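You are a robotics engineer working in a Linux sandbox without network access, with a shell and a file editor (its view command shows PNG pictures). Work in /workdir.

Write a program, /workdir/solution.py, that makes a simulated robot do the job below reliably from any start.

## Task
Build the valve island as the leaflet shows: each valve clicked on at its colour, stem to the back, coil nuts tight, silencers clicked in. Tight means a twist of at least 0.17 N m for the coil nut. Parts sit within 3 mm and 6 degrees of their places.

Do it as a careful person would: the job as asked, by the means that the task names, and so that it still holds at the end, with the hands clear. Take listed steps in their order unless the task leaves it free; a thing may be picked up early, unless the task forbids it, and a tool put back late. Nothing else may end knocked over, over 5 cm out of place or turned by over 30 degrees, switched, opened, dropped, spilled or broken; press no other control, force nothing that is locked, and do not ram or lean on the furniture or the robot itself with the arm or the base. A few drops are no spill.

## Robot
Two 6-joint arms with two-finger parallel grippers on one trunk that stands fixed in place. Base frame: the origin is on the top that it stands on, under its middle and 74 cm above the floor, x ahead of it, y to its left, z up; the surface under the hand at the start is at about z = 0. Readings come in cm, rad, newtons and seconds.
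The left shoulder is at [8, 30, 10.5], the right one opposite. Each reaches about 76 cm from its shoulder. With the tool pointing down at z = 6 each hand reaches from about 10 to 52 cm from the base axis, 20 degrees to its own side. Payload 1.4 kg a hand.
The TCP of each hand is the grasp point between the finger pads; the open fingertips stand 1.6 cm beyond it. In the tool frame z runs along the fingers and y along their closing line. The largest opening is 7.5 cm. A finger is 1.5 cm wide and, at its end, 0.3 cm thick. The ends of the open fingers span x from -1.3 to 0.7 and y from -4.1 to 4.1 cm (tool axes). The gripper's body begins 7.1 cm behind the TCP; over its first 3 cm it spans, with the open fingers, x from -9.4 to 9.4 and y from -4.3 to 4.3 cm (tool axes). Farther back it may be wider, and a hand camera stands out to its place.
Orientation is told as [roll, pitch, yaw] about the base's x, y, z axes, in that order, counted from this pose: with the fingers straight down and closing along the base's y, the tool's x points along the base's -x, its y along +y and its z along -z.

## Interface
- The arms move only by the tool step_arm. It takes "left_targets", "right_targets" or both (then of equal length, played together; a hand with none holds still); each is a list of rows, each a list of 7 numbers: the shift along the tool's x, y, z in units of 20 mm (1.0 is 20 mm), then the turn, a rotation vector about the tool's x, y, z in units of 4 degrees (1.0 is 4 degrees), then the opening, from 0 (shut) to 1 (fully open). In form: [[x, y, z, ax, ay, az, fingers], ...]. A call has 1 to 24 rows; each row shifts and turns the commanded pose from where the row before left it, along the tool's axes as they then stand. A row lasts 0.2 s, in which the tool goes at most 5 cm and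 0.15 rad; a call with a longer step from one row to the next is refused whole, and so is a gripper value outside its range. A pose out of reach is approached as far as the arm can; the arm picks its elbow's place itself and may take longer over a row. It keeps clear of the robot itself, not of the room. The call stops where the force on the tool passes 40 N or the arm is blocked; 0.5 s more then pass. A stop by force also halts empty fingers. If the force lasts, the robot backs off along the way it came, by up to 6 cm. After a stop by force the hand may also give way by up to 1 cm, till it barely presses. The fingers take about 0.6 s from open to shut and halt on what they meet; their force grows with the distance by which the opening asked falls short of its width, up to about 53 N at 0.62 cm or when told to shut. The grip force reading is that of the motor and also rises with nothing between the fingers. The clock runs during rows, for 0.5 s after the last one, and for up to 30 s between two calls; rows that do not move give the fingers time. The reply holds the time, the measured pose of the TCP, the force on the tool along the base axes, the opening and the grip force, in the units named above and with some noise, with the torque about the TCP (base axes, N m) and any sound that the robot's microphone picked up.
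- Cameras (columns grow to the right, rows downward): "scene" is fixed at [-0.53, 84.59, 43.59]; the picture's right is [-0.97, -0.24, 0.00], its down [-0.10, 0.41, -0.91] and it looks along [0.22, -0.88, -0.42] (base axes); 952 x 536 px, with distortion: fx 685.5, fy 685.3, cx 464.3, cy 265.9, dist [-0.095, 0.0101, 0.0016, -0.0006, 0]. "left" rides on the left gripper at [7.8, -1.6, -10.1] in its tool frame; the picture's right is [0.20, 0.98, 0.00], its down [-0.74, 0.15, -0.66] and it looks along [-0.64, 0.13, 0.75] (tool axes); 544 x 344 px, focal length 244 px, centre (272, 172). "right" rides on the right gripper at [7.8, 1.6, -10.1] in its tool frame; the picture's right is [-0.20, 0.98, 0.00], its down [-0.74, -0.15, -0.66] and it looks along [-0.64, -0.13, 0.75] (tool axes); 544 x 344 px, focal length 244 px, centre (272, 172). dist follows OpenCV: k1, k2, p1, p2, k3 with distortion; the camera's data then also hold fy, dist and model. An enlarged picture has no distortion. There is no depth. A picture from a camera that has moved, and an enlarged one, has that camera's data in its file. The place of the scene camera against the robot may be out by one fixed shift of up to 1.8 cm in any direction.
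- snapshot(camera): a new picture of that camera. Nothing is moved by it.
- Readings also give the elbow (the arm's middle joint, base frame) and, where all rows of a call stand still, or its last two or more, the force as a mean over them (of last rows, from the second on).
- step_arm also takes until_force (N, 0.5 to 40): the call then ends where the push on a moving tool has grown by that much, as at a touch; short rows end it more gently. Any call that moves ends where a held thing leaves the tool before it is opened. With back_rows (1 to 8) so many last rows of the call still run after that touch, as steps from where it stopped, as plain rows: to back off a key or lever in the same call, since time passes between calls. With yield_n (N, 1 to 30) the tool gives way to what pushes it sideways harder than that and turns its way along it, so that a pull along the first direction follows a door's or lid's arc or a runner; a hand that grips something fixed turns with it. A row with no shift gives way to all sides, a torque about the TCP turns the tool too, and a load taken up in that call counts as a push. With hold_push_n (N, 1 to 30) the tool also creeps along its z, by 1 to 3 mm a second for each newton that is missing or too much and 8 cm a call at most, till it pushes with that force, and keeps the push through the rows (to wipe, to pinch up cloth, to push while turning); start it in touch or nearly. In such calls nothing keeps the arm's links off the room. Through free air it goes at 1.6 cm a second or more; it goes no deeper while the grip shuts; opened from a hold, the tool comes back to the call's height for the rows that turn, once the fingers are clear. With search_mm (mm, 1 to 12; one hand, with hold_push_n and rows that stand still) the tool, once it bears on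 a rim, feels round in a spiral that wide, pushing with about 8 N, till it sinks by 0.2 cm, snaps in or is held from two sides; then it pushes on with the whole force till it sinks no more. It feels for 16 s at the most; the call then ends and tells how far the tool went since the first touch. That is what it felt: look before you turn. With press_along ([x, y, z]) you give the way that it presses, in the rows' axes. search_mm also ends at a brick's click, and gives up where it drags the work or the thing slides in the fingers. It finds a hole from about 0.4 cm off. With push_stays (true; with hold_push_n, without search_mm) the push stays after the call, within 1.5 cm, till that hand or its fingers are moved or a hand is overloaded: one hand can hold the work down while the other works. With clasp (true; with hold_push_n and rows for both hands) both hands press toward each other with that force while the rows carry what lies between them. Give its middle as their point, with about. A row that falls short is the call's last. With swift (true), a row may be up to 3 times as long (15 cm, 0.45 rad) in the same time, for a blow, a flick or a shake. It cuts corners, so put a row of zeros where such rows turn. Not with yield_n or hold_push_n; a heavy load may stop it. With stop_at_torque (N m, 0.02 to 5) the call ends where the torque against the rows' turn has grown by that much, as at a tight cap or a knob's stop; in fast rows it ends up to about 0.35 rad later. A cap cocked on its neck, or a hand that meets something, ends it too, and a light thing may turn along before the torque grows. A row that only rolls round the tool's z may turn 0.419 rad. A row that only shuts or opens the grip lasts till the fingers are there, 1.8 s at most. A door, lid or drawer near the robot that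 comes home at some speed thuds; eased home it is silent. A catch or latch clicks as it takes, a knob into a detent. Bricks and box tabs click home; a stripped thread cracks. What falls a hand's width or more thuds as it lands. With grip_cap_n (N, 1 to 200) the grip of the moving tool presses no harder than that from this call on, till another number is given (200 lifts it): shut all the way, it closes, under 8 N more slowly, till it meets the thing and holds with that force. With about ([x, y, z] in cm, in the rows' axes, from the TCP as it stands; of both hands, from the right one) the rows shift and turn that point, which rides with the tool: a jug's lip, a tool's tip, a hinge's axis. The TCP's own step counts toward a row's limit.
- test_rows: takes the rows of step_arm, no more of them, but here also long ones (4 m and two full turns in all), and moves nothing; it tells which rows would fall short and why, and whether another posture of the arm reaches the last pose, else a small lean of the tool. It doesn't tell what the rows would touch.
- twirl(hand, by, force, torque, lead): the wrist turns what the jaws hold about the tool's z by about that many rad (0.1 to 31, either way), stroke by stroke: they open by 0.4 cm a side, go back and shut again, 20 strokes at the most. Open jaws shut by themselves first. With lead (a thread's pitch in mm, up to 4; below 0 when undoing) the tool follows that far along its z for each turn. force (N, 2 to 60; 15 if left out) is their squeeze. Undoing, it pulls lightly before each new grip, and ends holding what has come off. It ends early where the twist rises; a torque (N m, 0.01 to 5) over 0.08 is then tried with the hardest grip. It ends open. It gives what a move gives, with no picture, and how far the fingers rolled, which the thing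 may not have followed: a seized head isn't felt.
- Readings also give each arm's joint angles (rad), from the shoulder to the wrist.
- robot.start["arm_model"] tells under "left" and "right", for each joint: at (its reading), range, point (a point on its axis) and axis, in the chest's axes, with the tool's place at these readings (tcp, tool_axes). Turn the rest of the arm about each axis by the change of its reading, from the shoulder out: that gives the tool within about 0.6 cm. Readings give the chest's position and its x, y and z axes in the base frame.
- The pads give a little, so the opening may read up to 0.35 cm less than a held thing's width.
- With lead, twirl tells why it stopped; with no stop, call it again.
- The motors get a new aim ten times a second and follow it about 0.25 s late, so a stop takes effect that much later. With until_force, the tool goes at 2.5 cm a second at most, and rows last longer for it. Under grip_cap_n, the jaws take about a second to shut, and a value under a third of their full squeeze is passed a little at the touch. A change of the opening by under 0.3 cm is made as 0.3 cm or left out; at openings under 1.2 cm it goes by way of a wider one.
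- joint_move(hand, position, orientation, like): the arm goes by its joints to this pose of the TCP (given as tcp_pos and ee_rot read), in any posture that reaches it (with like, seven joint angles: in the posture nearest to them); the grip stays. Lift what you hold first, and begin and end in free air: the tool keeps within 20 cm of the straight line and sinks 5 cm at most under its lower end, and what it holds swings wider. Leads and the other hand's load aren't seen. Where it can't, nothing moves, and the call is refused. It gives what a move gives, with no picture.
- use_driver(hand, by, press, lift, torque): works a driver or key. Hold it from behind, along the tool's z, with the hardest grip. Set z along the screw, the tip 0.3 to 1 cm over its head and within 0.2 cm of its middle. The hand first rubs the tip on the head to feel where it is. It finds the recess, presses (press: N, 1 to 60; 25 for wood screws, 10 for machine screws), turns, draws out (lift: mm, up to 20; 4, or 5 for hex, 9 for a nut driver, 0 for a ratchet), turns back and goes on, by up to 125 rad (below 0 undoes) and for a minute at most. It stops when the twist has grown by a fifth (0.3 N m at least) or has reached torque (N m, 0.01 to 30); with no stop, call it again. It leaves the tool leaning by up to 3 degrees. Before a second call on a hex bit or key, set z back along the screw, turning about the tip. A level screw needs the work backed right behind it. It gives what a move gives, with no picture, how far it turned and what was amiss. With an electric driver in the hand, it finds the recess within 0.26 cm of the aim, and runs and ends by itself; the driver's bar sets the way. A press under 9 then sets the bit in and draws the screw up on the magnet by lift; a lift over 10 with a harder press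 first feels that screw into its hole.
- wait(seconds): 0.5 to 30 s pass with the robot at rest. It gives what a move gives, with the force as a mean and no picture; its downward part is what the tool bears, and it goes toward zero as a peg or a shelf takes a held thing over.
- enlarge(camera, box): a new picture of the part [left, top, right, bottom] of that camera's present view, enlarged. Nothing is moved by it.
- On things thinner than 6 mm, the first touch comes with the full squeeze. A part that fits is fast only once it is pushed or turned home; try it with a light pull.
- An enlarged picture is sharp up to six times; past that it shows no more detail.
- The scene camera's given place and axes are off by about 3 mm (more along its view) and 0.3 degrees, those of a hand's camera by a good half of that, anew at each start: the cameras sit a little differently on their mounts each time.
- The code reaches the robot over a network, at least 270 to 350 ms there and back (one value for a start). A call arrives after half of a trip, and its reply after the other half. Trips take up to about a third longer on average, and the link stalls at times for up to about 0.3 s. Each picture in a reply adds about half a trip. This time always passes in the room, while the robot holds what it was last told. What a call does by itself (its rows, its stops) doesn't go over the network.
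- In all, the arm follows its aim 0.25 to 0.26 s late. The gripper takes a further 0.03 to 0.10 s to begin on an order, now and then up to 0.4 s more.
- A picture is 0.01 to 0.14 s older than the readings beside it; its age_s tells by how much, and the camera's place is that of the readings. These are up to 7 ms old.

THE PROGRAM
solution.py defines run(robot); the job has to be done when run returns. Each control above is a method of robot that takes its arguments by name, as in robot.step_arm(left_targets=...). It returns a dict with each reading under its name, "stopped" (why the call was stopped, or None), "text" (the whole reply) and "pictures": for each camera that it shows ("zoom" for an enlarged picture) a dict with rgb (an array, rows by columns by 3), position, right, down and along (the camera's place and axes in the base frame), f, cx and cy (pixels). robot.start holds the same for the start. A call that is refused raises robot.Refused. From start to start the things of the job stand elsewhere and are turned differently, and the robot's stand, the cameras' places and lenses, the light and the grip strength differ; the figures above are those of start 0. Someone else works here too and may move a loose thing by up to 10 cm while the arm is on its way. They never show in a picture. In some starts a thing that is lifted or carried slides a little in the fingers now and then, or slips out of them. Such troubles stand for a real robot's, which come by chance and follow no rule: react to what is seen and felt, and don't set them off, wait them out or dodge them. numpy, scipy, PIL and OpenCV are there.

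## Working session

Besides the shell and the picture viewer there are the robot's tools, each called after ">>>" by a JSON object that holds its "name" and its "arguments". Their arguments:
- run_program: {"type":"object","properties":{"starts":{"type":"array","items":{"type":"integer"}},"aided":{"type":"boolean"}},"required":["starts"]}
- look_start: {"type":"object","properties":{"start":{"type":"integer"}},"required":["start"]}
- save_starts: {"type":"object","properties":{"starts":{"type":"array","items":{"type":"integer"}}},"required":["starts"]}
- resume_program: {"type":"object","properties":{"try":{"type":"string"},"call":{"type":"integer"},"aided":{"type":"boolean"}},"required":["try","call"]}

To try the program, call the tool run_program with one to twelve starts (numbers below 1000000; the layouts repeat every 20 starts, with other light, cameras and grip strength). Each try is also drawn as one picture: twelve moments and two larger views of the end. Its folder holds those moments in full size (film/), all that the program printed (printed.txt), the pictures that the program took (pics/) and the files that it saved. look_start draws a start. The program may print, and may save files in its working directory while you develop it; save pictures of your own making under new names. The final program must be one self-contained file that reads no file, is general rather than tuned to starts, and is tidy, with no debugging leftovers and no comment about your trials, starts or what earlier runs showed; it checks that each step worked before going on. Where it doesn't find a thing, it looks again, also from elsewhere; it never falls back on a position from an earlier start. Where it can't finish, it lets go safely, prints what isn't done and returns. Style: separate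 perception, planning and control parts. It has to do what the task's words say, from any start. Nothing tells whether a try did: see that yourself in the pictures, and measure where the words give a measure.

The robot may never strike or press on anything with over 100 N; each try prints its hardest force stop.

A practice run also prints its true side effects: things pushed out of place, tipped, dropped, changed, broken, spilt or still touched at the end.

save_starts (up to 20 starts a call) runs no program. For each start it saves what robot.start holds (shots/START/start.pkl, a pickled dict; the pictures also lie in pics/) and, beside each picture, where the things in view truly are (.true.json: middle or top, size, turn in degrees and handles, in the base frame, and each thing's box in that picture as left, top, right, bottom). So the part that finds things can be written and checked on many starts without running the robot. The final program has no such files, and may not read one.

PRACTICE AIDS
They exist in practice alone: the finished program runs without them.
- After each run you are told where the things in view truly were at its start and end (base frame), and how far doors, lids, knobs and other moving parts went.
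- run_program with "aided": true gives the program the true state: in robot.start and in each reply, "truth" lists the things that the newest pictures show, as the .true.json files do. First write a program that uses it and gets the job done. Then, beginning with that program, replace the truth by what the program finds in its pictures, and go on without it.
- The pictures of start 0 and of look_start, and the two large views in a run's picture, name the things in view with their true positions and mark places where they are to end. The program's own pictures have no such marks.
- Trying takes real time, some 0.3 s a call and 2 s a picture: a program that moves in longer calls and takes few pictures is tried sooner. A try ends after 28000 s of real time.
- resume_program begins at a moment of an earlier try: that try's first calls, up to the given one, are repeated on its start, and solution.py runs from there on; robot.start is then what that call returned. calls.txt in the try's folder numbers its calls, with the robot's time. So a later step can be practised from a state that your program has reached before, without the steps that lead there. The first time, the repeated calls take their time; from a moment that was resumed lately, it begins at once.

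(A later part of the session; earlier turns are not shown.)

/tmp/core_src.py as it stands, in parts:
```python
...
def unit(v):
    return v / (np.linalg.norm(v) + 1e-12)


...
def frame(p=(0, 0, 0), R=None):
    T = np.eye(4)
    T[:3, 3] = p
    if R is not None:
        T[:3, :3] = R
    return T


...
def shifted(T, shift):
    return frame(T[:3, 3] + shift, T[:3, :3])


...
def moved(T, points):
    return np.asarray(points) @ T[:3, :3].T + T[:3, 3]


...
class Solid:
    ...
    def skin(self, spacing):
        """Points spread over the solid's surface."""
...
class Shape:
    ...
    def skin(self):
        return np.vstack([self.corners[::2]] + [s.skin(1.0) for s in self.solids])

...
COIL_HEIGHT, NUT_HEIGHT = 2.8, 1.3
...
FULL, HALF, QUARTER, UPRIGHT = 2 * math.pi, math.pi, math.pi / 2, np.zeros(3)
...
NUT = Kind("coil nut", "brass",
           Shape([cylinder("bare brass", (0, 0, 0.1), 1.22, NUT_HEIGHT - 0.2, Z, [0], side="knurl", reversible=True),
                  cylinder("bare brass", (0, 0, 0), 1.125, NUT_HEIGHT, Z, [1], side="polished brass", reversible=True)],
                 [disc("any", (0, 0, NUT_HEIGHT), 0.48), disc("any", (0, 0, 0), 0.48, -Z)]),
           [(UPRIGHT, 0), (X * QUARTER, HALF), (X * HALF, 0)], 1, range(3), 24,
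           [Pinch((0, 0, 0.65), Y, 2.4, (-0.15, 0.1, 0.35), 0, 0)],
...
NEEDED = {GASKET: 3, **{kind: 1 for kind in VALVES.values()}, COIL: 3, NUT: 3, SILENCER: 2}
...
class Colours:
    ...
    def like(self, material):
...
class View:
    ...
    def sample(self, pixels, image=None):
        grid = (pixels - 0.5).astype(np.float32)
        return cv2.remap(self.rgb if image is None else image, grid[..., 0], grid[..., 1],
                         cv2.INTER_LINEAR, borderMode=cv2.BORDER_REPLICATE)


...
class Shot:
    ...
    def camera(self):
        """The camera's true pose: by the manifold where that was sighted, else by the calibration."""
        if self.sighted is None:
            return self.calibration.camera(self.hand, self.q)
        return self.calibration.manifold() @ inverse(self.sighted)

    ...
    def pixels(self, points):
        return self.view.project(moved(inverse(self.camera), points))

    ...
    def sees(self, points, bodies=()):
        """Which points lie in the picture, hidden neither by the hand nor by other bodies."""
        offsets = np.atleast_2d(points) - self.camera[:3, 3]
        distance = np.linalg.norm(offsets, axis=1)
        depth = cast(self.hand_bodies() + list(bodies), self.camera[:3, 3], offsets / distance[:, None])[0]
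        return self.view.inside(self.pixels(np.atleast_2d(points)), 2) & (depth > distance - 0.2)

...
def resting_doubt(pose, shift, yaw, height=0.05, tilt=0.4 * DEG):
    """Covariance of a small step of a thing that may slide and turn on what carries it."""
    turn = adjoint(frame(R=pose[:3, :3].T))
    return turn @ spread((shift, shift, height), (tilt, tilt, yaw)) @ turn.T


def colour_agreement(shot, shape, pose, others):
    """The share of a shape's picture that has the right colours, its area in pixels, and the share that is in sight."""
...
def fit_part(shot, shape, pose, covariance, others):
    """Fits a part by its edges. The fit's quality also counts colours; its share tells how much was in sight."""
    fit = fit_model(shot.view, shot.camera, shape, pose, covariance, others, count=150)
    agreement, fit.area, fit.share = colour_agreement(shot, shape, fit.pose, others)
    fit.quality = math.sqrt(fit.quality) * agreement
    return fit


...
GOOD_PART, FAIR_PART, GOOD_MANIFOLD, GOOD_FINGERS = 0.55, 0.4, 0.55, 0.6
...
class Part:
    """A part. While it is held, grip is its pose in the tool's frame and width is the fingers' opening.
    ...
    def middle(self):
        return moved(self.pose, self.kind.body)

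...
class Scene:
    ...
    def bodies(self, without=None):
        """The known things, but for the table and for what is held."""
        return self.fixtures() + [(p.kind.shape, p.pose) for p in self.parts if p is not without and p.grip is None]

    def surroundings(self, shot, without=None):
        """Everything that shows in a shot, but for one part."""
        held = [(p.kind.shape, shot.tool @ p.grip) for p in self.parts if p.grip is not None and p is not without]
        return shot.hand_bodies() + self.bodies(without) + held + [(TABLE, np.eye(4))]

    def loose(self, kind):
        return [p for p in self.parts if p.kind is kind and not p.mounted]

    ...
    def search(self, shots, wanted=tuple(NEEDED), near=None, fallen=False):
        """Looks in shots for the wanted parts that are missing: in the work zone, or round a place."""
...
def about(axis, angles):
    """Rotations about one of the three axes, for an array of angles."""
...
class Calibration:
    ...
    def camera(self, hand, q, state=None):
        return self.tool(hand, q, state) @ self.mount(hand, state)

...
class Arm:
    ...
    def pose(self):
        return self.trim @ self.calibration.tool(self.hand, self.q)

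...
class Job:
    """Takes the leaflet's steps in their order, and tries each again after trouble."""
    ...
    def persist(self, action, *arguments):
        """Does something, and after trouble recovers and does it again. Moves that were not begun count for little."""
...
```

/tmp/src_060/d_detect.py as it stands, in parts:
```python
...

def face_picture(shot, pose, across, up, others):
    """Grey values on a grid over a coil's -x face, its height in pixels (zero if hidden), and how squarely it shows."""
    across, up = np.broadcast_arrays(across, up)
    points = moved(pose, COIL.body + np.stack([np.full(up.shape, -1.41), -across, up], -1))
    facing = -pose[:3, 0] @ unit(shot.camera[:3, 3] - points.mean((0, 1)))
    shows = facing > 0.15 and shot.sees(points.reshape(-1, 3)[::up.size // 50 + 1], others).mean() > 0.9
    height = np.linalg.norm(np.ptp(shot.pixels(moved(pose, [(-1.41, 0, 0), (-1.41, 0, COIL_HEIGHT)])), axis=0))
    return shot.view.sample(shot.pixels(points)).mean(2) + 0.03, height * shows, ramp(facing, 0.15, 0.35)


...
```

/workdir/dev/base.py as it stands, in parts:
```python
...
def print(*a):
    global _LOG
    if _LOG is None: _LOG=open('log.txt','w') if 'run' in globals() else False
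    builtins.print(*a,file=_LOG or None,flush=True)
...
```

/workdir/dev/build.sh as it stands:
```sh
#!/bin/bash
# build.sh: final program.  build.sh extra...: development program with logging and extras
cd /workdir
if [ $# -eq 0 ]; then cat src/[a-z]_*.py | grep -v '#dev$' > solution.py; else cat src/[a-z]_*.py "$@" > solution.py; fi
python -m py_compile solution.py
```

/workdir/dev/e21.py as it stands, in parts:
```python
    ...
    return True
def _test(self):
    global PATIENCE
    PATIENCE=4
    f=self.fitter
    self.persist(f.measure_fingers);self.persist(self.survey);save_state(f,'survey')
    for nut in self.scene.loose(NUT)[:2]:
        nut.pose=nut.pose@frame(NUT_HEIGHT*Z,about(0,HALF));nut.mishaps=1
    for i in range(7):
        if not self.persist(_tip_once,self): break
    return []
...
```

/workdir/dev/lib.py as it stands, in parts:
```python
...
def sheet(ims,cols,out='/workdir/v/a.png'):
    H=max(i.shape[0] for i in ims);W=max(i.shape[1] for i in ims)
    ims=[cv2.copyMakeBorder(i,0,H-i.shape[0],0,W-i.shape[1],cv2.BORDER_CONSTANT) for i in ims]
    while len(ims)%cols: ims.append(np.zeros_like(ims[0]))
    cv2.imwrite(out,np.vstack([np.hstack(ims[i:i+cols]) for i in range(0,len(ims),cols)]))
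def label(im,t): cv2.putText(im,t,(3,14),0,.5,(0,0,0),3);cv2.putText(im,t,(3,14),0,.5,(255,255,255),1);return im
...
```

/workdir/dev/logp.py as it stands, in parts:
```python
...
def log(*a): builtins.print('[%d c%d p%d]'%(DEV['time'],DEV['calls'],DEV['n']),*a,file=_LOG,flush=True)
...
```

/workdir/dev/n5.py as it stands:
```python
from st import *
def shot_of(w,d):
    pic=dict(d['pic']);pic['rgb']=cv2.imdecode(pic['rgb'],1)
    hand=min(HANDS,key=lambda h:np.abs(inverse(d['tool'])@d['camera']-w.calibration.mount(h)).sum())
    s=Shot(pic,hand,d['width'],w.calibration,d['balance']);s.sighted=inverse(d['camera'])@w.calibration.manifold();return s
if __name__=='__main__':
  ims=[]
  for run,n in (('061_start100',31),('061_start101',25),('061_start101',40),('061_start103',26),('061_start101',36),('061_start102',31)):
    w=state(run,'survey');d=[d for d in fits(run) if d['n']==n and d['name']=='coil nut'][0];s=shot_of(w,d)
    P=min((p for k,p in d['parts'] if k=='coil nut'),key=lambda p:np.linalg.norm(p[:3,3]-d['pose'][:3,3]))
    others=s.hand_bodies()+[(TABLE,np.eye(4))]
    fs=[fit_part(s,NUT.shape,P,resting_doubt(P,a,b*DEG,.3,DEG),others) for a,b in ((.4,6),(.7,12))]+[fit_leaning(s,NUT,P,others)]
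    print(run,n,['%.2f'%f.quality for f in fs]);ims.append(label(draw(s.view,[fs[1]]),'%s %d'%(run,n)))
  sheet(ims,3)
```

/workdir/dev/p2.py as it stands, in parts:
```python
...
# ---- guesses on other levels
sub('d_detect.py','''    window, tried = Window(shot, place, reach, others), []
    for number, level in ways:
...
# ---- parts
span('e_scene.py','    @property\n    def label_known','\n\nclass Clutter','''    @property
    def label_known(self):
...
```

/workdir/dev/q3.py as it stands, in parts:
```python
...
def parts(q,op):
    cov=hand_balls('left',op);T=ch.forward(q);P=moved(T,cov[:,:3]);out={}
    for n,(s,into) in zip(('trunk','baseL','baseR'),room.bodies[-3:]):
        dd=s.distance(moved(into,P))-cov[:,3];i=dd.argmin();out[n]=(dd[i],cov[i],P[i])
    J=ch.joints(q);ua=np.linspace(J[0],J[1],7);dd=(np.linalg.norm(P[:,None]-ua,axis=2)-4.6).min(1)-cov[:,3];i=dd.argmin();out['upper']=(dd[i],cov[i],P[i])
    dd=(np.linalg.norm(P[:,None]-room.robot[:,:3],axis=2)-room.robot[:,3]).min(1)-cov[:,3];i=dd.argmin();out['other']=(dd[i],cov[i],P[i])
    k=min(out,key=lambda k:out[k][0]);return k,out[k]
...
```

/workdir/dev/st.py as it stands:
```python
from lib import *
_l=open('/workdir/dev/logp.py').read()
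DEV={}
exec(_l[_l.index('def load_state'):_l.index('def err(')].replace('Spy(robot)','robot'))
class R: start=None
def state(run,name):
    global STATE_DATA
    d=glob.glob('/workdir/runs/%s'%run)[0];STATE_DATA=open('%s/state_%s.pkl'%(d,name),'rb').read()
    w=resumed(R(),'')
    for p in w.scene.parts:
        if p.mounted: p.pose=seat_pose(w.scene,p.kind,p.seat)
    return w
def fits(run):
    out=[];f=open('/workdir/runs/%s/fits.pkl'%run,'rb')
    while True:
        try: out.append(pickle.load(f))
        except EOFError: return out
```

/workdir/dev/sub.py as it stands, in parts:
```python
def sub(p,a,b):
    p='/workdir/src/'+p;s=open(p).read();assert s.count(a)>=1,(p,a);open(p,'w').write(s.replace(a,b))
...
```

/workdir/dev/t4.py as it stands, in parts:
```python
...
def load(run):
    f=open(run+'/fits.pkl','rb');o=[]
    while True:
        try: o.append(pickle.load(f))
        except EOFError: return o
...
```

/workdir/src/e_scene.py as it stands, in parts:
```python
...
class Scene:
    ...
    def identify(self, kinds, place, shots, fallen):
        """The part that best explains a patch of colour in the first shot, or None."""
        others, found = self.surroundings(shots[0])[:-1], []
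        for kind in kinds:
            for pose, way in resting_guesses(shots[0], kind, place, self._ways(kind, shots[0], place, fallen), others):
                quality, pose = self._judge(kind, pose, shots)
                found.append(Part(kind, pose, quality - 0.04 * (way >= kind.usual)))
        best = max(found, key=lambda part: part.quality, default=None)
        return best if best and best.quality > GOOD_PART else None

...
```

```bash
cd /workdir/dev; cat > n8.py <<'E'
from n5 import *
import collections,sys
K={k.name:k for k in NEEDED};ims=[]
def measures(s,sc,p):
    o=sc.surroundings(s)
    st=max(min(colour_agreement(s,NUT.shape,shifted(p.pose,k*3*(about(2,a)@X)),o)[0] for k in (1,-1)) for a in np.arange(4)*HALF/4)
    one=max(colour_agreement(s,NUT.shape,shifted(p.pose,3*(about(2,a)@X)),o)[0] for a in np.arange(8)*HALF/4)
    face=abs(unit(s.camera[:3,3]-p.middle)@p.pose[:3,2])
    return 'q %.2f dist %d stripe %.2f one %.2f face %.2f'%(p.quality,np.linalg.norm(s.camera[:3,3]-p.middle),st,one,face)
def crop(s,p,t):
    im=np.clip(s.view.rgb*s.view.balance,0,255).astype(np.uint8)[:,:,::-1];u,v=s.pixels(p.middle).astype(int)
    im=cv2.copyMakeBorder(im,30,30,30,30,0)[v:v+60,u:u+60][::-1,::-1];return label(cv2.resize(im,None,fx=3,fy=3,interpolation=cv2.INTER_CUBIC),t)
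runs=sorted(glob.glob('/workdir/runs/059_*'))[int(sys.argv[1])::2]+sorted(glob.glob('/workdir/runs/061_*'))[int(sys.argv[1])::2]
for run in runs:
    run=os.path.basename(run);w=state(run,'survey')
    sc=w.scene;F=fits(run);N=pickle.load(open('/workdir/runs/%s/state_survey.pkl'%run,'rb'))['n']
    parts0=[(p.kind.name,p.pose) for p in sc.parts]
    ds={d['n']:d for d in F if d['name']=='manifold' and d['pic']['f']<300}
    NEEDED[NUT]=9
    for n,d in ds.items():
        s=shot_of(w,d);sc.parts=[Part(K[k],p,1) for k,p in (parts0 if n<=N else d['parts'])];k=len(sc.parts)
        sc.search([s],[NUT],None,True)
        for p in sc.parts[k:]:
            print(len(ims),run,n,'rim' if p.overturned else 'flat',p.middle.round(1),measures(s,sc,p),flush=True);ims.append(crop(s,p,'%d %s'%(len(ims),'rim' if p.overturned else 'flat')))
sheet(ims,9,'/workdir/v/g%s.png'%sys.argv[1])
E
(timeout 570 python n8.py 0 > /tmp/n7a.txt 2>&1 & timeout 570 python n8.py 1 > /tmp/n7b.txt 2>&1; wait); cat /tmp/n7a.txt /tmp/n7b.txt
```

```text
0 059_start145 9 rim [ 39.6 -35.5   1.2] q 0.83 dist 36 stripe 0.94 one 0.94 face 0.09
1 059_start145 9 rim [ 22.5 -35.9   1.2] q 0.82 dist 36 stripe 0.93 one 0.94 face 0.08
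2 059_start145 9 rim [  0.1 -36.5   1.2] q 0.81 dist 47 stripe 0.57 one 0.93 face 0.08
3 059_start145 9 rim [ 53.1 -35.1   1.2] q 0.72 dist 41 stripe 0.94 one 0.98 face 0.08
4 059_start145 13 rim [ 18.4 -35.6   1.2] q 0.72 dist 38 stripe 0.90 one 0.91 face 0.12
5 059_start145 14 rim [ 48.3 -35.6   1.2] q 0.85 dist 33 stripe 0.95 one 0.97 face 0.02
6 059_start145 14 rim [ 39.5 -38.7   1.2] q 0.55 dist 32 stripe 0.50 one 0.94 face 0.07
7 059_start145 18 flat [ 20.9 -47.3   0.7] q 0.75 dist 43 stripe 0.00 one 0.37 face 0.56
8 059_start145 63 flat [38.  18.2  0.7] q 0.65 dist 60 stripe 0.65 one 0.73 face 0.16
9 059_start145 81 flat [43.2 13.4  0.6] q 0.77 dist 20 stripe 0.00 one 0.02 face 0.85
10 059_start145 81 rim [ 42.7 -12.6   3. ] q 0.66 dist 37 stripe 0.61 one 0.70 face 0.02
11 059_start145 102 rim [41.1 71.   1.2] q 0.61 dist 87 stripe 0.74 one 0.92 face 0.16
12 059_start147 3 rim [54.2 25.5  1.2] q 0.63 dist 43 stripe 0.92 one 0.92 face 0.17
13 059_start147 9 rim [ 53.9 -30.4   1.2] q 0.85 dist 42 stripe 0.96 one 0.98 face 0.03
14 059_start147 13 rim [ 39.2 -30.7   1.2] q 0.82 dist 31 stripe 0.93 one 0.94 face 0.01
15 059_start147 14 rim [ 12.5 -30.7   1.2] q 0.78 dist 41 stripe 0.79 one 0.92 face 0.12
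16 059_start147 14 rim [ 25.  -30.8   1.2] q 0.72 dist 35 stripe 0.89 one 0.90 face 0.12
17 059_start147 14 rim [ 47.2 -30.9   1.2] q 0.70 dist 33 stripe 0.91 one 0.95 face 0.13
18 059_start147 14 rim [ 37.3 -30.9   1.2] q 0.66 dist 32 stripe 0.91 one 0.92 face 0.12
19 059_start147 16 flat [ 26.5 -44.8   0.7] q 0.61 dist 60 stripe 0.03 one 0.51 face 0.38
20 059_start147 18 flat [ 26.1 -42.3   0.7] q 0.72 dist 43 stripe 0.00 one 0.31 face 0.55
21 059_start147 20 flat [47.7 -7.8  2.5] q 0.58 dist 36 stripe 0.48 one 1.00 face 0.57
22 059_start147 91 flat [ 36.3 -27.8   0.6] q 0.67 dist 45 stripe 0.27 one 0.77 face 0.34
23 059_start149 3 rim [53.8 26.8  1.2] q 0.69 dist 43 stripe 0.94 one 0.95 face 0.15
24 059_start149 9 rim [ 14.2 -31.6   1.2] q 0.85 dist 39 stripe 0.95 one 0.96 face 0.02
25 059_start149 9 rim [ 23.9 -31.4   1.2] q 0.82 dist 36 stripe 0.89 one 0.94 face 0.01
26 059_start149 9 rim [ 54.5 -30.7   1.2] q 0.75 dist 43 stripe 0.94 one 0.99 face 0.01
27 059_start149 13 rim [ 39.7 -30.4   1.2] q 0.80 dist 32 stripe 0.93 one 0.95 face 0.03
28 059_start149 13 rim [ 33.9 -30.6   1.2] q 0.79 dist 32 stripe 0.93 one 0.94 face 0.02
29 059_start149 13 rim [ 25.6 -30.8   1.2] q 0.79 dist 34 stripe 0.93 one 0.93 face 0.03
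30 059_start149 14 rim [ 17.6 -30.8   1.2] q 0.71 dist 39 stripe 0.89 one 0.93 face 0.15
31 059_start149 14 rim [ 30.5 -30.6   1.2] q 0.67 dist 34 stripe 0.90 one 0.92 face 0.14
32 059_start149 14 rim [ 47.3 -30.3   1.2] q 0.62 dist 35 stripe 0.86 one 0.97 face 0.14
33 059_start149 14 rim [ 39.  -30.4   1.2] q 0.59 dist 33 stripe 0.90 one 0.92 face 0.14
34 059_start149 16 flat [ 26.9 -45.1   0.6] q 0.63 dist 58 stripe 0.33 one 0.33 face 0.38
35 059_start149 17 flat [ 27.2 -44.4   0.6] q 0.64 dist 55 stripe 0.24 one 0.25 face 0.40
36 059_start149 17 rim [45.7  5.8  1.8] q 0.60 dist 36 stripe 0.45 one 0.52 face 0.01
37 059_start149 18 flat [ 26.3 -42.4   0.6] q 0.66 dist 44 stripe 0.14 one 0.20 face 0.55
38 059_start149 20 flat [46.  -9.1  2.4] q 0.57 dist 32 stripe 0.64 one 1.00 face 0.61
39 059_start149 115 flat [ 29.  -12.1   3.3] q 0.57 dist 25 stripe 0.43 one 0.71 face 0.80
40 059_start149 115 flat [47.   5.6  1.3] q 0.56 dist 33 stripe 0.62 one 0.78 face 0.66
41 059_start149 129 flat [45.3 10.6  2.1] q 0.63 dist 34 stripe 0.18 one 0.92 face 0.45
42 059_start151 3 rim [54.1 26.7  1.2] q 0.76 dist 44 stripe 0.96 one 0.97 face 0.12
43 059_start151 9 rim [ 18.5 -30.8   1.2] q 0.86 dist 38 stripe 0.98 one 0.98 face 0.02
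44 059_start151 9 rim [ 50.5 -30.8   1.2] q 0.80 dist 41 stripe 0.99 one 1.00 face 0.02
45 059_start151 13 rim [ 31.2 -30.7   1.2] q 0.82 dist 33 stripe 0.93 one 0.93 face 0.01
46 059_start151 14 rim [ 14.9 -30.7   1.2] q 0.79 dist 40 stripe 0.92 one 0.93 face 0.13
47 059_start151 14 rim [ 30.6 -30.8   1.2] q 0.66 dist 34 stripe 0.91 one 0.92 face 0.12
48 059_start151 15 flat [ 37.  -13.4   2.4] q 0.68 dist 38 stripe 0.99 one 1.00 face 0.59
49 059_start151 15 rim [36.7  0.8  1.8] q 0.55 dist 35 stripe 0.40 one 0.59 face 0.02
50 059_start151 17 flat [ 16.2 -42.2   0.7] q 0.78 dist 44 stripe 0.01 one 0.20 face 0.56
51 059_start151 17 flat [36.5 -9.   2.4] q 0.63 dist 34 stripe 0.58 one 0.99 face 0.66
52 059_start151 61 rim [36.5 -9.1  3. ] q 0.72 dist 28 stripe 0.92 one 0.94 face 0.03
53 059_start151 61 flat [25.3 54.3  0.7] q 0.58 dist 90 stripe 0.19 one 0.76 face 0.13
54 059_start151 61 flat [36.3 -5.2  2.5] q 0.57 dist 31 stripe 0.75 one 0.91 face 0.31
55 059_start151 63 rim [31.8 29.8  1.2] q 0.64 dist 65 stripe 0.34 one 0.84 face 0.01
56 059_start151 89 flat [35.4  7.4  2. ] q 0.56 dist 26 stripe 0.88 one 0.91 face 0.43
57 059_start151 89 flat [37.3 -7.4  2.5] q 0.55 dist 33 stripe 0.91 one 0.97 face 0.32
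58 059_start151 109 flat [25.2 65.1  0.8] q 0.62 dist 79 stripe 0.06 one 0.71 face 0.18
59 059_start151 132 flat [ 36.9 -15.2   2.5] q 0.56 dist 35 stripe 0.31 one 1.00 face 0.49
60 059_start153 3 rim [52.7 26.7  1.2] q 0.65 dist 42 stripe 0.94 one 0.96 face 0.14
61 059_start153 9 rim [ 19.7 -30.6   1.2] q 0.86 dist 37 stripe 0.96 one 0.96 face 0.04
62 059_start153 9 rim [ 54.3 -30.6   1.2] q 0.75 dist 43 stripe 0.99 one 0.99 face 0.04
63 059_start153 10 rim [48.5 -0.4  1.2] q 0.58 dist 36 stripe 0.49 one 0.56 face 0.04
64 059_start153 12 flat [ 47.9 -15.8   2.5] q 0.55 dist 37 stripe 0.11 one 0.89 face 0.77
65 059_start153 13 rim [ 21.  -30.4   1.2] q 0.82 dist 36 stripe 0.93 one 0.94 face 0.03
66 059_start153 13 rim [ 38.9 -30.6   1.2] q 0.80 dist 32 stripe 0.93 one 0.95 face 0.02
67 059_start153 14 rim [ 23.5 -30.6   1.2] q 0.63 dist 36 stripe 0.91 one 0.92 face 0.14
68 059_start153 14 rim [ 45.8 -30.8   1.2] q 0.61 dist 34 stripe 0.91 one 0.97 face 0.14
69 059_start153 15 rim [46.1  0.9  1.8] q 0.56 dist 33 stripe 0.37 one 0.57 face 0.04
70 059_start153 16 flat [ 26.5 -44.6   0.6] q 0.67 dist 58 stripe 0.02 one 0.31 face 0.38
71 059_start153 17 flat [ 27.  -43.8   0.6] q 0.65 dist 55 stripe 0.04 one 0.36 face 0.41
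72 059_start153 18 flat [ 26.2 -42.1   0.7] q 0.74 dist 43 stripe 0.00 one 0.31 face 0.55
73 059_start153 65 flat [ 46.4 -13.8   2.4] q 0.57 dist 19 stripe 0.76 one 0.91 face 0.34
74 059_start153 106 flat [45.2  2.6  2. ] q 0.56 dist 31 stripe 0.50 one 0.74 face 0.41
75 059_start153 117 flat [34.4 67.8  0.8] q 0.70 dist 80 stripe 0.01 one 0.76 face 0.18
76 059_start155 3 rim [42.6 35.5  1.2] q 0.84 dist 38 stripe 0.94 one 0.94 face 0.09
77 059_start155 3 rim [ 0.6 35.5  1.2] q 0.82 dist 46 stripe 0.50 one 0.93 face 0.09
78 059_start155 3 rim [15.8 35.5  1.2] q 0.82 dist 38 stripe 0.93 one 0.94 face 0.10
79 059_start155 3 rim [58.1 35.5  1.2] q 0.82 dist 45 stripe 0.94 one 0.95 face 0.11
80 059_start155 3 rim [28.4 35.5  1.2] q 0.81 dist 36 stripe 0.94 one 0.96 face 0.09
81 059_start155 4 rim [46.5  2.2  3. ] q 0.65 dist 34 stripe 0.49 one 0.97 face 0.03
82 059_start155 5 rim [47.1  9.8  1.8] q 0.58 dist 35 stripe 0.51 one 0.56 face 0.05
83 059_start155 7 rim [12.5 35.8  1.2] q 0.66 dist 41 stripe 0.90 one 0.90 face 0.14
84 059_start155 7 rim [37.3 36.   1.2] q 0.64 dist 33 stripe 0.90 one 0.91 face 0.13
85 059_start155 12 rim [ 52.8 -20.5   1.2] q 0.71 dist 41 stripe 0.91 one 0.92 face 0.14
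86 059_start155 12 rim [ 25.8 -20.6   1.2] q 0.63 dist 30 stripe 0.91 one 0.93 face 0.13
87 059_start155 12 rim [ 30.4 -20.6   1.2] q 0.61 dist 30 stripe 0.92 one 0.92 face 0.13
88 059_start155 12 rim [ 32.3 -20.6   1.2] q 0.61 dist 31 stripe 0.93 one 0.93 face 0.12
89 059_start155 12 rim [ 21.2 -20.6   1.2] q 0.60 dist 30 stripe 0.91 one 0.92 face 0.13
90 059_start155 12 rim [ 16.9 -20.6   1.2] q 0.60 dist 31 stripe 0.90 one 0.92 face 0.12
91 059_start155 15 rim [46.  10.7  1.8] q 0.60 dist 34 stripe 0.34 one 0.45 face 0.01
92 059_start155 17 flat [ 26.3 -32.1   0.6] q 0.65 dist 42 stripe 0.10 one 0.11 face 0.57
93 059_start155 56 flat [48.1 17.3  1.3] q 0.62 dist 26 stripe 0.31 one 0.82 face 0.30
94 059_start155 58 rim [49.8 15.1  1.2] q 0.66 dist 30 stripe 0.01 one 0.93 face 0.07
95 059_start155 86 rim [47.4 -2.5  3. ] q 0.62 dist 30 stripe 0.62 one 0.92 face 0.04
96 059_start155 110 rim [ 54.1 -12.    1.2] q 0.56 dist 36 stripe 0.19 one 0.61 face 0.10
97 059_start155 122 flat [47.3 16.2  1.2] q 0.59 dist 39 stripe 0.64 one 0.89 face 0.45
98 059_start155 122 flat [55.5 -6.8  0.6] q 0.55 dist 48 stripe 0.83 one 1.00 face 0.39
99 061_start100 17 rim [40.7 -1.8  3.1] q 0.62 dist 36 stripe 0.64 one 0.82 face 0.09
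100 061_start100 17 rim [40.7  6.   3. ] q 0.61 dist 37 stripe 0.73 one 0.93 face 0.00
101 061_start100 18 rim [40.6 15.5  1.8] q 0.59 dist 33 stripe 0.33 one 0.52 face 0.02
102 061_start100 18 rim [42.3 19.6  1.2] q 0.58 dist 35 stripe 0.41 one 0.59 face 0.03
103 061_start100 20 flat [ 21.4 -27.3   0.7] q 0.75 dist 43 stripe 0.00 one 0.27 face 0.55
104 061_start100 26 flat [ 27.8 -15.1   0.6] q 0.67 dist 20 stripe 0.39 one 0.47 face 0.79
105 061_start100 26 rim [42.8 -1.2  3.1] q 0.62 dist 28 stripe 0.86 one 0.91 face 0.02
106 061_start100 32 rim [ 23.4 -10.2   1.2] q 0.81 dist 21 stripe 0.00 one 0.09 face 0.59
107 061_start100 32 flat [ 22.  -28.    0.7] q 0.68 dist 33 stripe 0.01 one 0.27 face 0.54
108 061_start102 3 rim [47.2 26.7  1.2] q 0.55 dist 39 stripe 0.08 one 0.55 face 0.09
109 061_start102 20 flat [ 25.9 -27.3   0.7] q 0.67 dist 44 stripe 0.00 one 0.31 face 0.55
110 061_start102 26 flat [ 42.6 -12.    0.6] q 0.84 dist 20 stripe 0.02 one 0.60 face 0.81
111 061_start102 26 flat [39.9 38.   0.6] q 0.72 dist 60 stripe 0.59 one 0.91 face 0.28
112 061_start102 32 flat [ 28.9 -26.8   0.6] q 0.70 dist 37 stripe 0.03 one 0.20 face 0.50
113 061_start102 33 flat [ 28.6 -25.9   0.7] q 0.58 dist 36 stripe 0.02 one 0.23 face 0.51
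0 059_start146 3 rim [52.6 26.3  1.2] q 0.71 dist 42 stripe 0.91 one 0.93 face 0.16
1 059_start146 3 rim [18.2 27.   1.2] q 0.63 dist 37 stripe 0.69 one 0.90 face 0.15
2 059_start146 9 rim [ 19.1 -30.6   1.2] q 0.77 dist 37 stripe 0.95 one 0.96 face 0.02
3 059_start146 9 rim [ 52.1 -30.7   1.2] q 0.68 dist 42 stripe 0.98 one 0.99 face 0.03
4 059_start146 13 rim [ 42.8 -30.5   1.2] q 0.88 dist 33 stripe 0.95 one 1.00 face 0.01
5 059_start146 14 rim [ 11.7 -30.5   1.2] q 0.68 dist 42 stripe 0.75 one 0.91 face 0.16
6 059_start146 14 rim [ 26.8 -30.6   1.2] q 0.62 dist 35 stripe 0.90 one 0.92 face 0.14
7 059_start146 14 rim [ 45.5 -30.8   1.2] q 0.57 dist 34 stripe 0.91 one 0.97 face 0.14
8 059_start146 14 rim [ 36.2 -30.7   1.2] q 0.55 dist 33 stripe 0.91 one 0.92 face 0.14
9 059_start146 16 rim [46.5  6.8  1.8] q 0.64 dist 34 stripe 0.35 one 0.50 face 0.09
10 059_start146 17 rim [47.3  6.7  1.2] q 0.60 dist 38 stripe 0.42 one 0.56 face 0.07
11 059_start146 18 flat [ 26.1 -42.    0.7] q 0.72 dist 43 stripe 0.00 one 0.31 face 0.56
12 059_start146 96 rim [47.   6.   2.6] q 0.60 dist 28 stripe 0.27 one 0.93 face 0.03
13 059_start146 138 flat [47.3  7.2  1.3] q 0.57 dist 37 stripe 0.73 one 1.00 face 0.46
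14 059_start146 138 flat [46.  10.5  2.1] q 0.55 dist 36 stripe 0.10 one 0.86 face 0.45
15 059_start146 140 flat [45.9  4.9  2.1] q 0.64 dist 31 stripe 0.79 one 1.00 face 0.62
16 059_start148 3 rim [23.2 35.9  1.2] q 0.79 dist 36 stripe 0.92 one 0.93 face 0.10
17 059_start148 3 rim [26.7 35.9  1.2] q 0.78 dist 36 stripe 0.93 one 0.93 face 0.11
18 059_start148 3 rim [12.1 35.9  1.2] q 0.72 dist 39 stripe 0.67 one 0.93 face 0.11
19 059_start148 3 rim [46.6 21.6  1.8] q 0.58 dist 40 stripe 0.00 one 0.50 face 0.02
20 059_start148 7 rim [35.9 36.   1.2] q 0.69 dist 33 stripe 0.90 one 0.92 face 0.11
21 059_start148 7 rim [46.7 36.   1.2] q 0.65 dist 35 stripe 0.92 one 0.92 face 0.11
22 059_start148 8 rim [47.1 36.   1.2] q 0.83 dist 36 stripe 0.95 one 0.97 face 0.00
23 059_start148 8 rim [16.7 35.9  1.2] q 0.65 dist 39 stripe 0.96 one 0.97 face 0.02
24 059_start148 12 rim [ 40.  -20.4   1.2] q 0.68 dist 34 stripe 0.91 one 0.91 face 0.15
25 059_start148 12 rim [ 21.2 -20.4   1.2] q 0.67 dist 30 stripe 0.89 one 0.92 face 0.13
26 059_start148 12 rim [ 18.6 -20.4   1.2] q 0.65 dist 30 stripe 0.89 one 0.91 face 0.13
27 059_start148 12 rim [ 14.1 -20.4   1.2] q 0.64 dist 31 stripe 0.89 one 0.92 face 0.12
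28 059_start148 17 flat [ 26.2 -32.2   0.7] q 0.67 dist 43 stripe 0.00 one 0.23 face 0.56
29 059_start148 17 rim [47.   2.7  2.9] q 0.55 dist 34 stripe 0.53 one 0.86 face 0.06
30 059_start148 58 flat [ 32.6 -34.4   0.7] q 0.61 dist 40 stripe 0.15 one 0.47 face 0.31
31 059_start148 62 flat [46.5 11.2  1.1] q 0.71 dist 42 stripe 0.82 one 0.83 face 0.22
32 059_start148 91 flat [38.  21.9  0.6] q 0.81 dist 20 stripe 0.00 one 0.01 face 0.84
33 059_start148 103 rim [46.8 17.4  1.2] q 0.60 dist 32 stripe 0.73 one 0.86 face 0.05
34 059_start150 3 rim [24.  35.8  1.2] q 0.81 dist 35 stripe 0.96 one 0.97 face 0.09
35 059_start150 3 rim [-1.3 35.6  1.2] q 0.76 dist 47 stripe 0.95 one 0.97 face 0.10
36 059_start150 3 rim [42.6 14.9  1.2] q 0.55 dist 41 stripe 0.19 one 0.76 face 0.05
37 059_start150 6 rim [42.4 17.3  1.8] q 0.58 dist 34 stripe 0.45 one 0.54 face 0.00
38 059_start150 7 rim [14.7 36.   1.2] q 0.66 dist 40 stripe 0.91 one 0.92 face 0.12
39 059_start150 7 rim [31.7 36.2  1.2] q 0.56 dist 33 stripe 0.89 one 0.92 face 0.13
40 059_start150 8 rim [42.7 36.4  1.2] q 0.82 dist 33 stripe 0.95 one 0.97 face 0.00
41 059_start150 8 rim [52.9 36.6  1.2] q 0.70 dist 36 stripe 0.96 one 0.99 face 0.01
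42 059_start150 12 rim [ 61.4 -20.    1.2] q 0.66 dist 47 stripe 0.93 one 0.94 face 0.10
43 059_start150 12 rim [ 20.9 -20.3   1.2] q 0.60 dist 30 stripe 0.90 one 0.93 face 0.14
44 059_start150 12 rim [ 37.9 -20.2   1.2] q 0.59 dist 33 stripe 0.92 one 0.93 face 0.14
45 059_start150 12 rim [ 15.4 -20.4   1.2] q 0.59 dist 32 stripe 0.90 one 0.91 face 0.13
46 059_start150 18 flat [ 21.7 -32.4   0.7] q 0.60 dist 43 stripe 0.00 one 0.22 face 0.55
47 059_start150 19 flat [41.8 -3.9  2.4] q 0.64 dist 33 stripe 0.44 one 0.97 face 0.63
48 059_start150 59 flat [ 25.8 -32.7   0.6] q 0.65 dist 33 stripe 0.24 one 0.52 face 0.33
49 059_start150 82 flat [33.6 26.2  0.6] q 0.76 dist 20 stripe 0.00 one 0.29 face 0.83
50 059_start150 82 flat [41.2 -0.1  2.4] q 0.67 dist 39 stripe 0.57 one 0.95 face 0.38
51 059_start152 3 flat [46.6 18.1  0.7] q 0.86 dist 41 stripe 0.00 one 0.03 face 0.88
52 059_start152 3 rim [54.1 26.   1.2] q 0.69 dist 42 stripe 0.92 one 0.94 face 0.15
53 059_start152 9 rim [ 13.5 -30.8   1.2] q 0.83 dist 39 stripe 0.94 one 0.99 face 0.06
54 059_start152 9 rim [ 51.1 -29.7   1.2] q 0.68 dist 40 stripe 0.94 one 1.00 face 0.05
55 059_start152 9 rim [ 20.1 -30.6   1.2] q 0.64 dist 37 stripe 0.59 one 0.93 face 0.04
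56 059_start152 13 rim [ 39.5 -30.9   1.2] q 0.82 dist 32 stripe 0.93 one 0.97 face 0.01
57 059_start152 13 rim [ 47.3 -30.8   1.2] q 0.81 dist 33 stripe 0.93 one 0.98 face 0.00
58 059_start152 13 rim [ 22.8 -31.2   1.2] q 0.63 dist 35 stripe 0.93 one 0.94 face 0.00
59 059_start152 14 rim [ 12.6 -31.4   1.2] q 0.77 dist 42 stripe 0.82 one 0.92 face 0.13
60 059_start152 14 rim [ 28.5 -31.2   1.2] q 0.62 dist 34 stripe 0.92 one 0.93 face 0.13
61 059_start152 18 flat [ 26.2 -42.1   0.7] q 0.74 dist 42 stripe 0.00 one 0.23 face 0.57
62 059_start152 20 rim [46.1 -7.2  3. ] q 0.61 dist 34 stripe 0.81 one 0.97 face 0.02
63 059_start152 86 flat [46.  10.8  2.1] q 0.63 dist 26 stripe 0.16 one 0.90 face 0.53
64 059_start152 118 flat [ 27.6 -44.3   0.6] q 0.73 dist 50 stripe 0.00 one 0.33 face 0.40
65 059_start154 16 rim [46.3  6.6  2.9] q 0.62 dist 41 stripe 0.66 one 0.93 face 0.03
66 059_start154 56 rim [55.  41.2  1.2] q 0.71 dist 34 stripe 0.93 one 0.93 face 0.11
67 059_start154 56 rim [46.1  7.2  2.9] q 0.57 dist 41 stripe 0.82 one 0.93 face 0.00
68 059_start154 56 rim [39.4 41.   1.2] q 0.55 dist 22 stripe 0.89 one 0.93 face 0.08
69 059_start156 3 rim [24.1 36.   1.2] q 0.79 dist 35 stripe 0.94 one 0.94 face 0.08
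70 059_start156 3 rim [ 2.7 36.2  1.2] q 0.79 dist 44 stripe 0.23 one 0.93 face 0.09
71 059_start156 3 rim [13.3 36.1  1.2] q 0.77 dist 38 stripe 0.72 one 0.93 face 0.09
72 059_start156 3 rim [55.2 35.8  1.2] q 0.76 dist 41 stripe 0.94 one 0.96 face 0.09
73 059_start156 5 rim [49.  15.6  1.2] q 0.59 dist 36 stripe 0.52 one 0.57 face 0.06
74 059_start156 6 rim [46.2 16.6  1.8] q 0.62 dist 36 stripe 0.38 one 0.64 face 0.02
75 059_start156 6 rim [46.8 15.5  1.8] q 0.61 dist 36 stripe 0.44 one 0.45 face 0.00
76 059_start156 7 rim [20.6 35.9  1.2] q 0.65 dist 36 stripe 0.90 one 0.91 face 0.13
77 059_start156 7 rim [59.8 35.7  1.2] q 0.61 dist 39 stripe 0.90 one 0.94 face 0.14
78 059_start156 12 rim [ 50.3 -20.7   1.2] q 0.70 dist 39 stripe 0.93 one 0.93 face 0.13
79 059_start156 12 rim [ 24.4 -20.4   1.2] q 0.63 dist 30 stripe 0.91 one 0.92 face 0.13
80 059_start156 12 rim [  2.3 -20.2   1.2] q 0.60 dist 37 stripe 0.51 one 0.90 face 0.12
81 059_start156 12 rim [ 11.4 -20.3   1.2] q 0.55 dist 33 stripe 0.55 one 0.90 face 0.13
82 059_start156 82 flat [46.9 -1.4  2.3] q 0.63 dist 28 stripe 0.77 one 0.96 face 0.40
83 059_start156 125 rim [52.4 35.8  1.2] q 0.61 dist 34 stripe 0.88 one 0.89 face 0.12
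84 059_start156 134 flat [46.6  1.3  2.5] q 0.63 dist 37 stripe 0.81 one 0.99 face 0.50
85 061_start101 3 flat [32.6 40.6  0.6] q 0.81 dist 38 stripe 0.00 one 0.57 face 0.97
86 061_start101 3 flat [15.  33.4  0.6] q 0.77 dist 39 stripe 0.00 one 0.05 face 0.93
87 061_start101 3 flat [20.4 41.7  0.6] q 0.73 dist 39 stripe 0.44 one 0.52 face 0.93
88 061_start101 3 rim [46.6 30.7  1.2] q 0.61 dist 39 stripe 0.00 one 0.70 face 0.04
89 061_start101 5 rim [41.6 12.5  3. ] q 0.56 dist 32 stripe 0.42 one 0.98 face 0.06
90 061_start101 18 rim [41.2 20.9  1.8] q 0.61 dist 34 stripe 0.29 one 0.42 face 0.02
91 061_start101 26 rim [32.  -0.5  1.2] q 0.72 dist 20 stripe 0.00 one 0.01 face 0.27
92 061_start101 26 flat [ 20.1 -24.2   0.7] q 0.57 dist 38 stripe 0.25 one 0.35 face 0.49
93 061_start101 27 rim [31.6  0.   1.2] q 0.69 dist 15 stripe 0.00 one 0.00 face 0.19
94 061_start101 28 rim [ 60.8 -10.1   1.2] q 0.73 dist 43 stripe 0.80 one 0.90 face 0.13
95 061_start101 28 rim [ 45.2 -10.4   1.2] q 0.64 dist 29 stripe 0.85 one 0.87 face 0.13
96 061_start101 28 rim [ 52.4 -10.3   1.2] q 0.62 dist 36 stripe 0.88 one 0.89 face 0.12
97 061_start101 28 rim [ 40.3 -10.5   1.2] q 0.59 dist 26 stripe 0.87 one 0.87 face 0.14
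98 061_start101 30 rim [31.6  0.   1.2] q 0.72 dist 21 stripe 0.00 one 0.00 face 0.31
99 061_start101 30 flat [ 20.3 -22.5   0.6] q 0.66 dist 36 stripe 0.19 one 0.24 face 0.53
100 061_start101 31 flat [ 17.8 -26.1   0.7] q 0.73 dist 60 stripe 0.16 one 0.37 face 0.31
101 061_start101 31 rim [41.5  9.4  3. ] q 0.67 dist 23 stripe 0.67 one 0.91 face 0.04
102 061_start101 31 rim [31.6 -0.4  1.2] q 0.62 dist 34 stripe 0.07 one 0.13 face 0.08
103 061_start101 31 rim [41.6 12.4  3. ] q 0.56 dist 21 stripe 0.54 one 0.90 face 0.07
104 061_start101 41 rim [22.4 -9.2  1.2] q 0.65 dist 19 stripe 0.01 one 0.68 face 0.31
105 061_start103 3 rim [16.2 30.6  1.2] q 0.87 dist 39 stripe 0.95 one 0.99 face 0.01
106 061_start103 3 rim [50.6 31.1  1.2] q 0.72 dist 41 stripe 0.98 one 0.99 face 0.02
107 061_start103 3 rim [43.3 16.2  1.8] q 0.57 dist 40 stripe 0.00 one 0.74 face 0.04
108 061_start103 7 rim [38.6 31.4  1.2] q 0.74 dist 31 stripe 0.92 one 0.93 face 0.02
109 061_start103 7 rim [32.2 31.3  1.2] q 0.72 dist 31 stripe 0.91 one 0.93 face 0.02
110 061_start103 8 rim [14.2 31.1  1.2] q 0.82 dist 40 stripe 0.91 one 0.93 face 0.08
111 061_start103 8 rim [19.8 31.2  1.2] q 0.79 dist 37 stripe 0.92 one 0.93 face 0.08
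112 061_start103 8 rim [24.1 31.3  1.2] q 0.78 dist 35 stripe 0.91 one 0.93 face 0.07
113 061_start103 8 rim [48.5 31.9  1.2] q 0.75 dist 34 stripe 0.89 one 0.99 face 0.08
114 061_start103 8 rim [44.  31.8  1.2] q 0.75 dist 32 stripe 0.91 one 0.92 face 0.07
115 061_start103 8 rim [35.8 31.6  1.2] q 0.75 dist 32 stripe 0.90 one 0.94 face 0.07
116 061_start103 9 rim [ 43.4 -25.9   1.2] q 0.68 dist 39 stripe 0.92 one 0.94 face 0.15
117 061_start103 15 rim [40.7  6.   1.8] q 0.62 dist 33 stripe 0.35 one 0.53 face 0.04
118 061_start103 17 flat [ 21.2 -37.4   0.7] q 0.59 dist 43 stripe 0.00 one 0.33 face 0.54
119 061_start103 21 flat [24.1 23.9  0.6] q 0.68 dist 24 stripe 0.01 one 0.03 face 0.81
120 061_start103 27 rim [ 31.  -19.7   1.2] q 0.78 dist 21 stripe 0.00 one 0.42 face 0.60
```

```bash
cd /workdir/dev; cat > n9.py <<'E'
from n5 import *
import sys,re
K={k.name:k for k in NEEDED}
def brass(s,P):
    pts=moved(P,NUT.body+0.8*(NUT.shape.skin-NUT.body))
    return s.view.sample(s.pixels(pts)[None],s.colours.like('brass').astype(np.float32)).mean()
ghosts={}
for l in open('/tmp/n7a.txt').readlines()+open('/tmp/n7b.txt').readlines():
    m=re.match(r'\d+ (\S+) (\d+) flat \[(.*)\] q (\S+) dist (\d+)',l)
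    if m: ghosts.setdefault(m[1],[]).append((int(m[2]),np.array(m[3].split(),float),m[4],m[5]))
true=[];G=[]
for run in sorted(glob.glob('/workdir/runs/059_*')+glob.glob('/workdir/runs/061_*')+glob.glob('/workdir/runs/055_*')):
    run=os.path.basename(run);w=state(run,'survey');sc=w.scene;F=fits(run);N=pickle.load(open('/workdir/runs/%s/state_survey.pkl'%run,'rb'))['n']
    ds={d['n']:d for d in F if d['name']=='manifold' and d['pic']['f']<300}
    for n,d in ds.items():
        gs=[g for g in ghosts.get(run,[]) if g[0]==n]
        if n>N and not gs: continue
        s=shot_of(w,d)
        for g in gs: G.append((round(float(brass(s,frame(g[1]-NUT.body))),2),g[2],g[3],run[-3:],n))
        for p in sc.loose(NUT) if n<=N else ():
            if s.sees(moved(p.pose,NUT.shape.skin[::5]),sc.bodies(p)).mean()>.9 and np.linalg.norm(s.camera[:3,3]-p.middle)<42:
                f=fit_part(s,NUT.shape,p.pose,resting_doubt(p.pose,.3,.1),sc.surroundings(s,p))
                if f.quality>GOOD_PART: true.append(brass(s,f.pose))
print(len(true),np.percentile(true,[0,1,2,5,10,25,50]));print(sorted(G))
E
python n9.py
```

```text
314 [0.052 0.075 0.111 0.192 0.521 0.854 0.935]
[(0.0, '0.55', '36', '146', 138), (0.0, '0.55', '48', '155', 122), (0.0, '0.56', '26', '151', 89), (0.0, '0.56', '33', '149', 115), (0.0, '0.56', '35', '151', 132), (0.0, '0.57', '25', '149', 115), (0.0, '0.57', '31', '151', 61), (0.0, '0.57', '37', '146', 138), (0.0, '0.57', '38', '101', 26), (0.0, '0.58', '36', '102', 33), (0.0, '0.58', '36', '147', 20), (0.0, '0.58', '90', '151', 61), (0.0, '0.59', '39', '155', 122), (0.0, '0.59', '43', '103', 17), (0.0, '0.60', '43', '150', 18), (0.0, '0.61', '40', '148', 58), (0.0, '0.61', '60', '147', 16), (0.0, '0.62', '26', '155', 56), (0.0, '0.62', '79', '151', 109), (0.0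, '0.63', '26', '152', 86), (0.0, '0.63', '28', '156', 82), (0.0, '0.63', '34', '149', 129), (0.0, '0.63', '34', '151', 17), (0.0, '0.63', '37', '156', 134), (0.0, '0.63', '58', '149', 16), (0.0, '0.64', '31', '146', 140), (0.0, '0.64', '33', '150', 19), (0.0, '0.64', '55', '149', 17), (0.0, '0.65', '33', '150', 59), (0.0, '0.65', '42', '155', 17), (0.0, '0.65', '55', '153', 17), (0.0, '0.66', '36', '101', 30), (0.0, '0.66', '44', '149', 18), (0.0, '0.67', '39', '150', 82), (0.0, '0.67', '43', '148', 17), (0.0, '0.67', '44', '102', 20), (0.0, '0.67', '58', '153', 16), (0.0, '0.68', '33', '100', 32), (0.0, '0.68', '38', '151', 15), (0.0, '0.70', '37', '102', 32), (0.0, '0.70', '80', '153', 117), (0.0, '0.71', '42', '148', 62), (0.0, '0.72', '43', '146', 18), (0.0, '0.72', '43', '147', 18), (0.0, '0.73', '50', '152', 118), (0.0, '0.73', '60', '101', 31), (0.0, '0.74', '42', '152', 18), (0.0, '0.75', '43', '100', 20), (0.0, '0.78', '44', '151', 17), (0.01, '0.74', '43', '153', 18), (0.01, '0.75', '43', '145', 18), (0.04, '0.55', '33', '151', 89), (0.08, '0.57', '19', '153', 65), (0.1, '0.57', '32', '149', 20), (0.18, '0.56', '31', '153', 106), (0.27, '0.55', '37', '153', 12), (0.33, '0.68', '24', '103', 21), (0.74, '0.65', '60', '145', 63), (0.87, '0.76', '20', '150', 82), (0.88, '0.72', '60', '102', 26), (0.88, '0.77', '20', '145', 81), (0.92, '0.77', '39', '101', 3), (0.92, '0.81', '20', '148', 91), (0.93, '0.84', '20', '102', 26), (0.96, '0.67', '45', '147', 91), (0.96, '0.86', '41', '152', 3), (0.98, '0.73', '39', '101', 3), (1.0, '0.67', '20', '100', 26), (1.0, '0.81', '38', '101', 3)]
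```

```bash
cd /workdir/dev; cat > ed.py <<'E'
from sub import *
sub('e_scene.py','''                found.append(Part(kind, pose, quality - 0.04 * (way >= kind.usual)))
''','''                if kind is not NUT or shows_nut(shots[0], pose):
                    found.append(Part(kind, pose, quality - 0.04 * (way >= kind.usual)))
''')
sub('d_detect.py','''def face_picture(''','''def shows_nut(shot, pose):
    """Whether some brass and a face show, for white things pass for a nut in glare, and tape for one seen edge on."""
    pixels = shot.pixels(moved(pose, NUT.body + 0.8 * (NUT.shape.skin - NUT.body)))
    brass = shot.view.sample(pixels[None], shot.colours.like("brass").astype(np.float32)).mean()
    return brass > 0.06 and abs(pose[:3, 2] @ unit(shot.camera[:3, 3] - moved(pose, NUT.body))) > 0.2


def face_picture(''')
E
python ed.py; (timeout 570 python n8.py 0 > /tmp/n8a.txt 2>&1 & timeout 570 python n8.py 1 > /tmp/n8b.txt 2>&1; wait); cat /tmp/n8a.txt /tmp/n8b.txt | cut -c1-110; python n6.py | cut -c1-120
```

```text
0 059_start145 81 flat [43.2 13.4  0.6] q 0.77 dist 20 stripe 0.00 one 0.02 face 0.85
1 059_start147 91 flat [ 36.3 -27.8   0.6] q 0.67 dist 45 stripe 0.27 one 0.77 face 0.34
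2 059_start149 20 flat [46.  -9.1  2.4] q 0.57 dist 32 stripe 0.64 one 1.00 face 0.61
3 059_start153 12 flat [ 47.9 -15.8   2.5] q 0.55 dist 37 stripe 0.11 one 0.89 face 0.77
4 059_start153 65 flat [ 46.4 -13.8   2.4] q 0.57 dist 19 stripe 0.76 one 0.91 face 0.34
5 059_start153 106 flat [45.2  2.6  2. ] q 0.56 dist 31 stripe 0.50 one 0.74 face 0.41
6 061_start100 26 flat [ 27.8 -15.1   0.6] q 0.67 dist 20 stripe 0.39 one 0.47 face 0.79
7 061_start100 32 rim [ 23.4 -10.2   1.2] q 0.81 dist 21 stripe 0.00 one 0.09 face 0.59
8 061_start102 26 flat [ 42.6 -12.    0.6] q 0.84 dist 20 stripe 0.02 one 0.60 face 0.81
9 061_start102 26 flat [39.9 38.   0.6] q 0.72 dist 60 stripe 0.59 one 0.91 face 0.28
0 059_start148 91 flat [38.  21.9  0.6] q 0.81 dist 20 stripe 0.00 one 0.01 face 0.84
1 059_start150 82 flat [33.6 26.2  0.6] q 0.76 dist 20 stripe 0.00 one 0.29 face 0.83
2 059_start152 3 flat [46.6 18.1  0.7] q 0.86 dist 41 stripe 0.00 one 0.03 face 0.88
3 061_start101 3 flat [32.6 40.6  0.6] q 0.81 dist 38 stripe 0.00 one 0.57 face 0.97
4 061_start101 3 flat [15.  33.4  0.6] q 0.77 dist 39 stripe 0.00 one 0.05 face 0.93
5 061_start101 3 flat [20.4 41.7  0.6] q 0.73 dist 39 stripe 0.44 one 0.52 face 0.93
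6 061_start101 26 rim [32.  -0.5  1.2] q 0.72 dist 20 stripe 0.00 one 0.01 face 0.27
7 061_start101 30 rim [31.6  0.   1.2] q 0.72 dist 21 stripe 0.00 one 0.00 face 0.31
8 061_start101 41 rim [22.4 -9.2  1.2] q 0.65 dist 19 stripe 0.01 one 0.68 face 0.31
9 061_start103 21 flat [24.1 23.9  0.6] q 0.68 dist 24 stripe 0.01 one 0.03 face 0.81
10 061_start103 27 rim [ 31.  -19.7   1.2] q 0.78 dist 21 stripe 0.00 one 0.42 face 0.60
RIM 061_start101 26 dist 20 flat 0.46 rim 0.76 found [(array([32. , -0.5,  1.2]), 0)]
RIM 061_start101 27 dist 16 flat 0.00 rim 0.73 found []
RIM 061_start101 30 dist 21 flat 0.45 rim 0.76 found [(array([31.6,  0. ,  1.2]), 0)]
RIM 061_start101 31 dist 33 flat 0.00 rim 0.66 found []
RIM 061_start101 41 dist 20 flat 0.61 rim 0.69 found [(array([22.4, -9.2,  1.2]), 0)]
RIM 061_start100 32 dist 21 flat 0.68 rim 0.85 found [(array([ 23.4, -10.2,   1.2]), 0)]
RIM 061_start103 27 dist 21 flat 0.63 rim 0.82 found [(array([ 31. , -19.7,   1.2]), 0)]
flat 061_start100 26 dist 20 flat 0.67 rim 0.52 found [(array([ 27.8, -15.1,   0.6]), 1)]
flat 061_start100 32 dist 26 flat 0.71 rim 0.49 found [(array([ 23.4, -10.2,   1.2]), 0), (array([ 28.3, -15.5,   0.6]),
flat 061_start102 26 dist 20 flat 0.84 rim 0.60 found [(array([ 42.6, -12. ,   0.6]), 1)]
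flat 061_start102 32 dist 21 flat 0.00 rim 0.00 found []
flat 061_start102 33 dist 20 flat 0.00 rim 0.00 found []
flat 061_start103 21 dist 24 flat 0.68 rim 0.00 found [(array([24.1, 23.9,  0.6]), 1)]
```

```bash
cd /workdir; python - <<'E'
s=open('dev/e21.py').read()
s=s[:s.index('def _test')]+'''_survey=Job.survey
def _flip_after_survey(self):
    _survey(self)
    if DEV.get('flipped'): return
    DEV['flipped']=1
    for nut in self.scene.loose(NUT)[:2]:
        nut.pose=nut.pose@frame(NUT_HEIGHT*Z,about(0,HALF));nut.mishaps=1
    for i in range(7):
        if not self.persist(_tip_once,self): break
    log('FLIPPING DONE');print('flipping done')
Job.survey=_flip_after_survey
'''
open('dev/e22.py','w').write(s)
E
dev/build.sh dev/logp.py dev/e22.py
```

```text
(no output)
```

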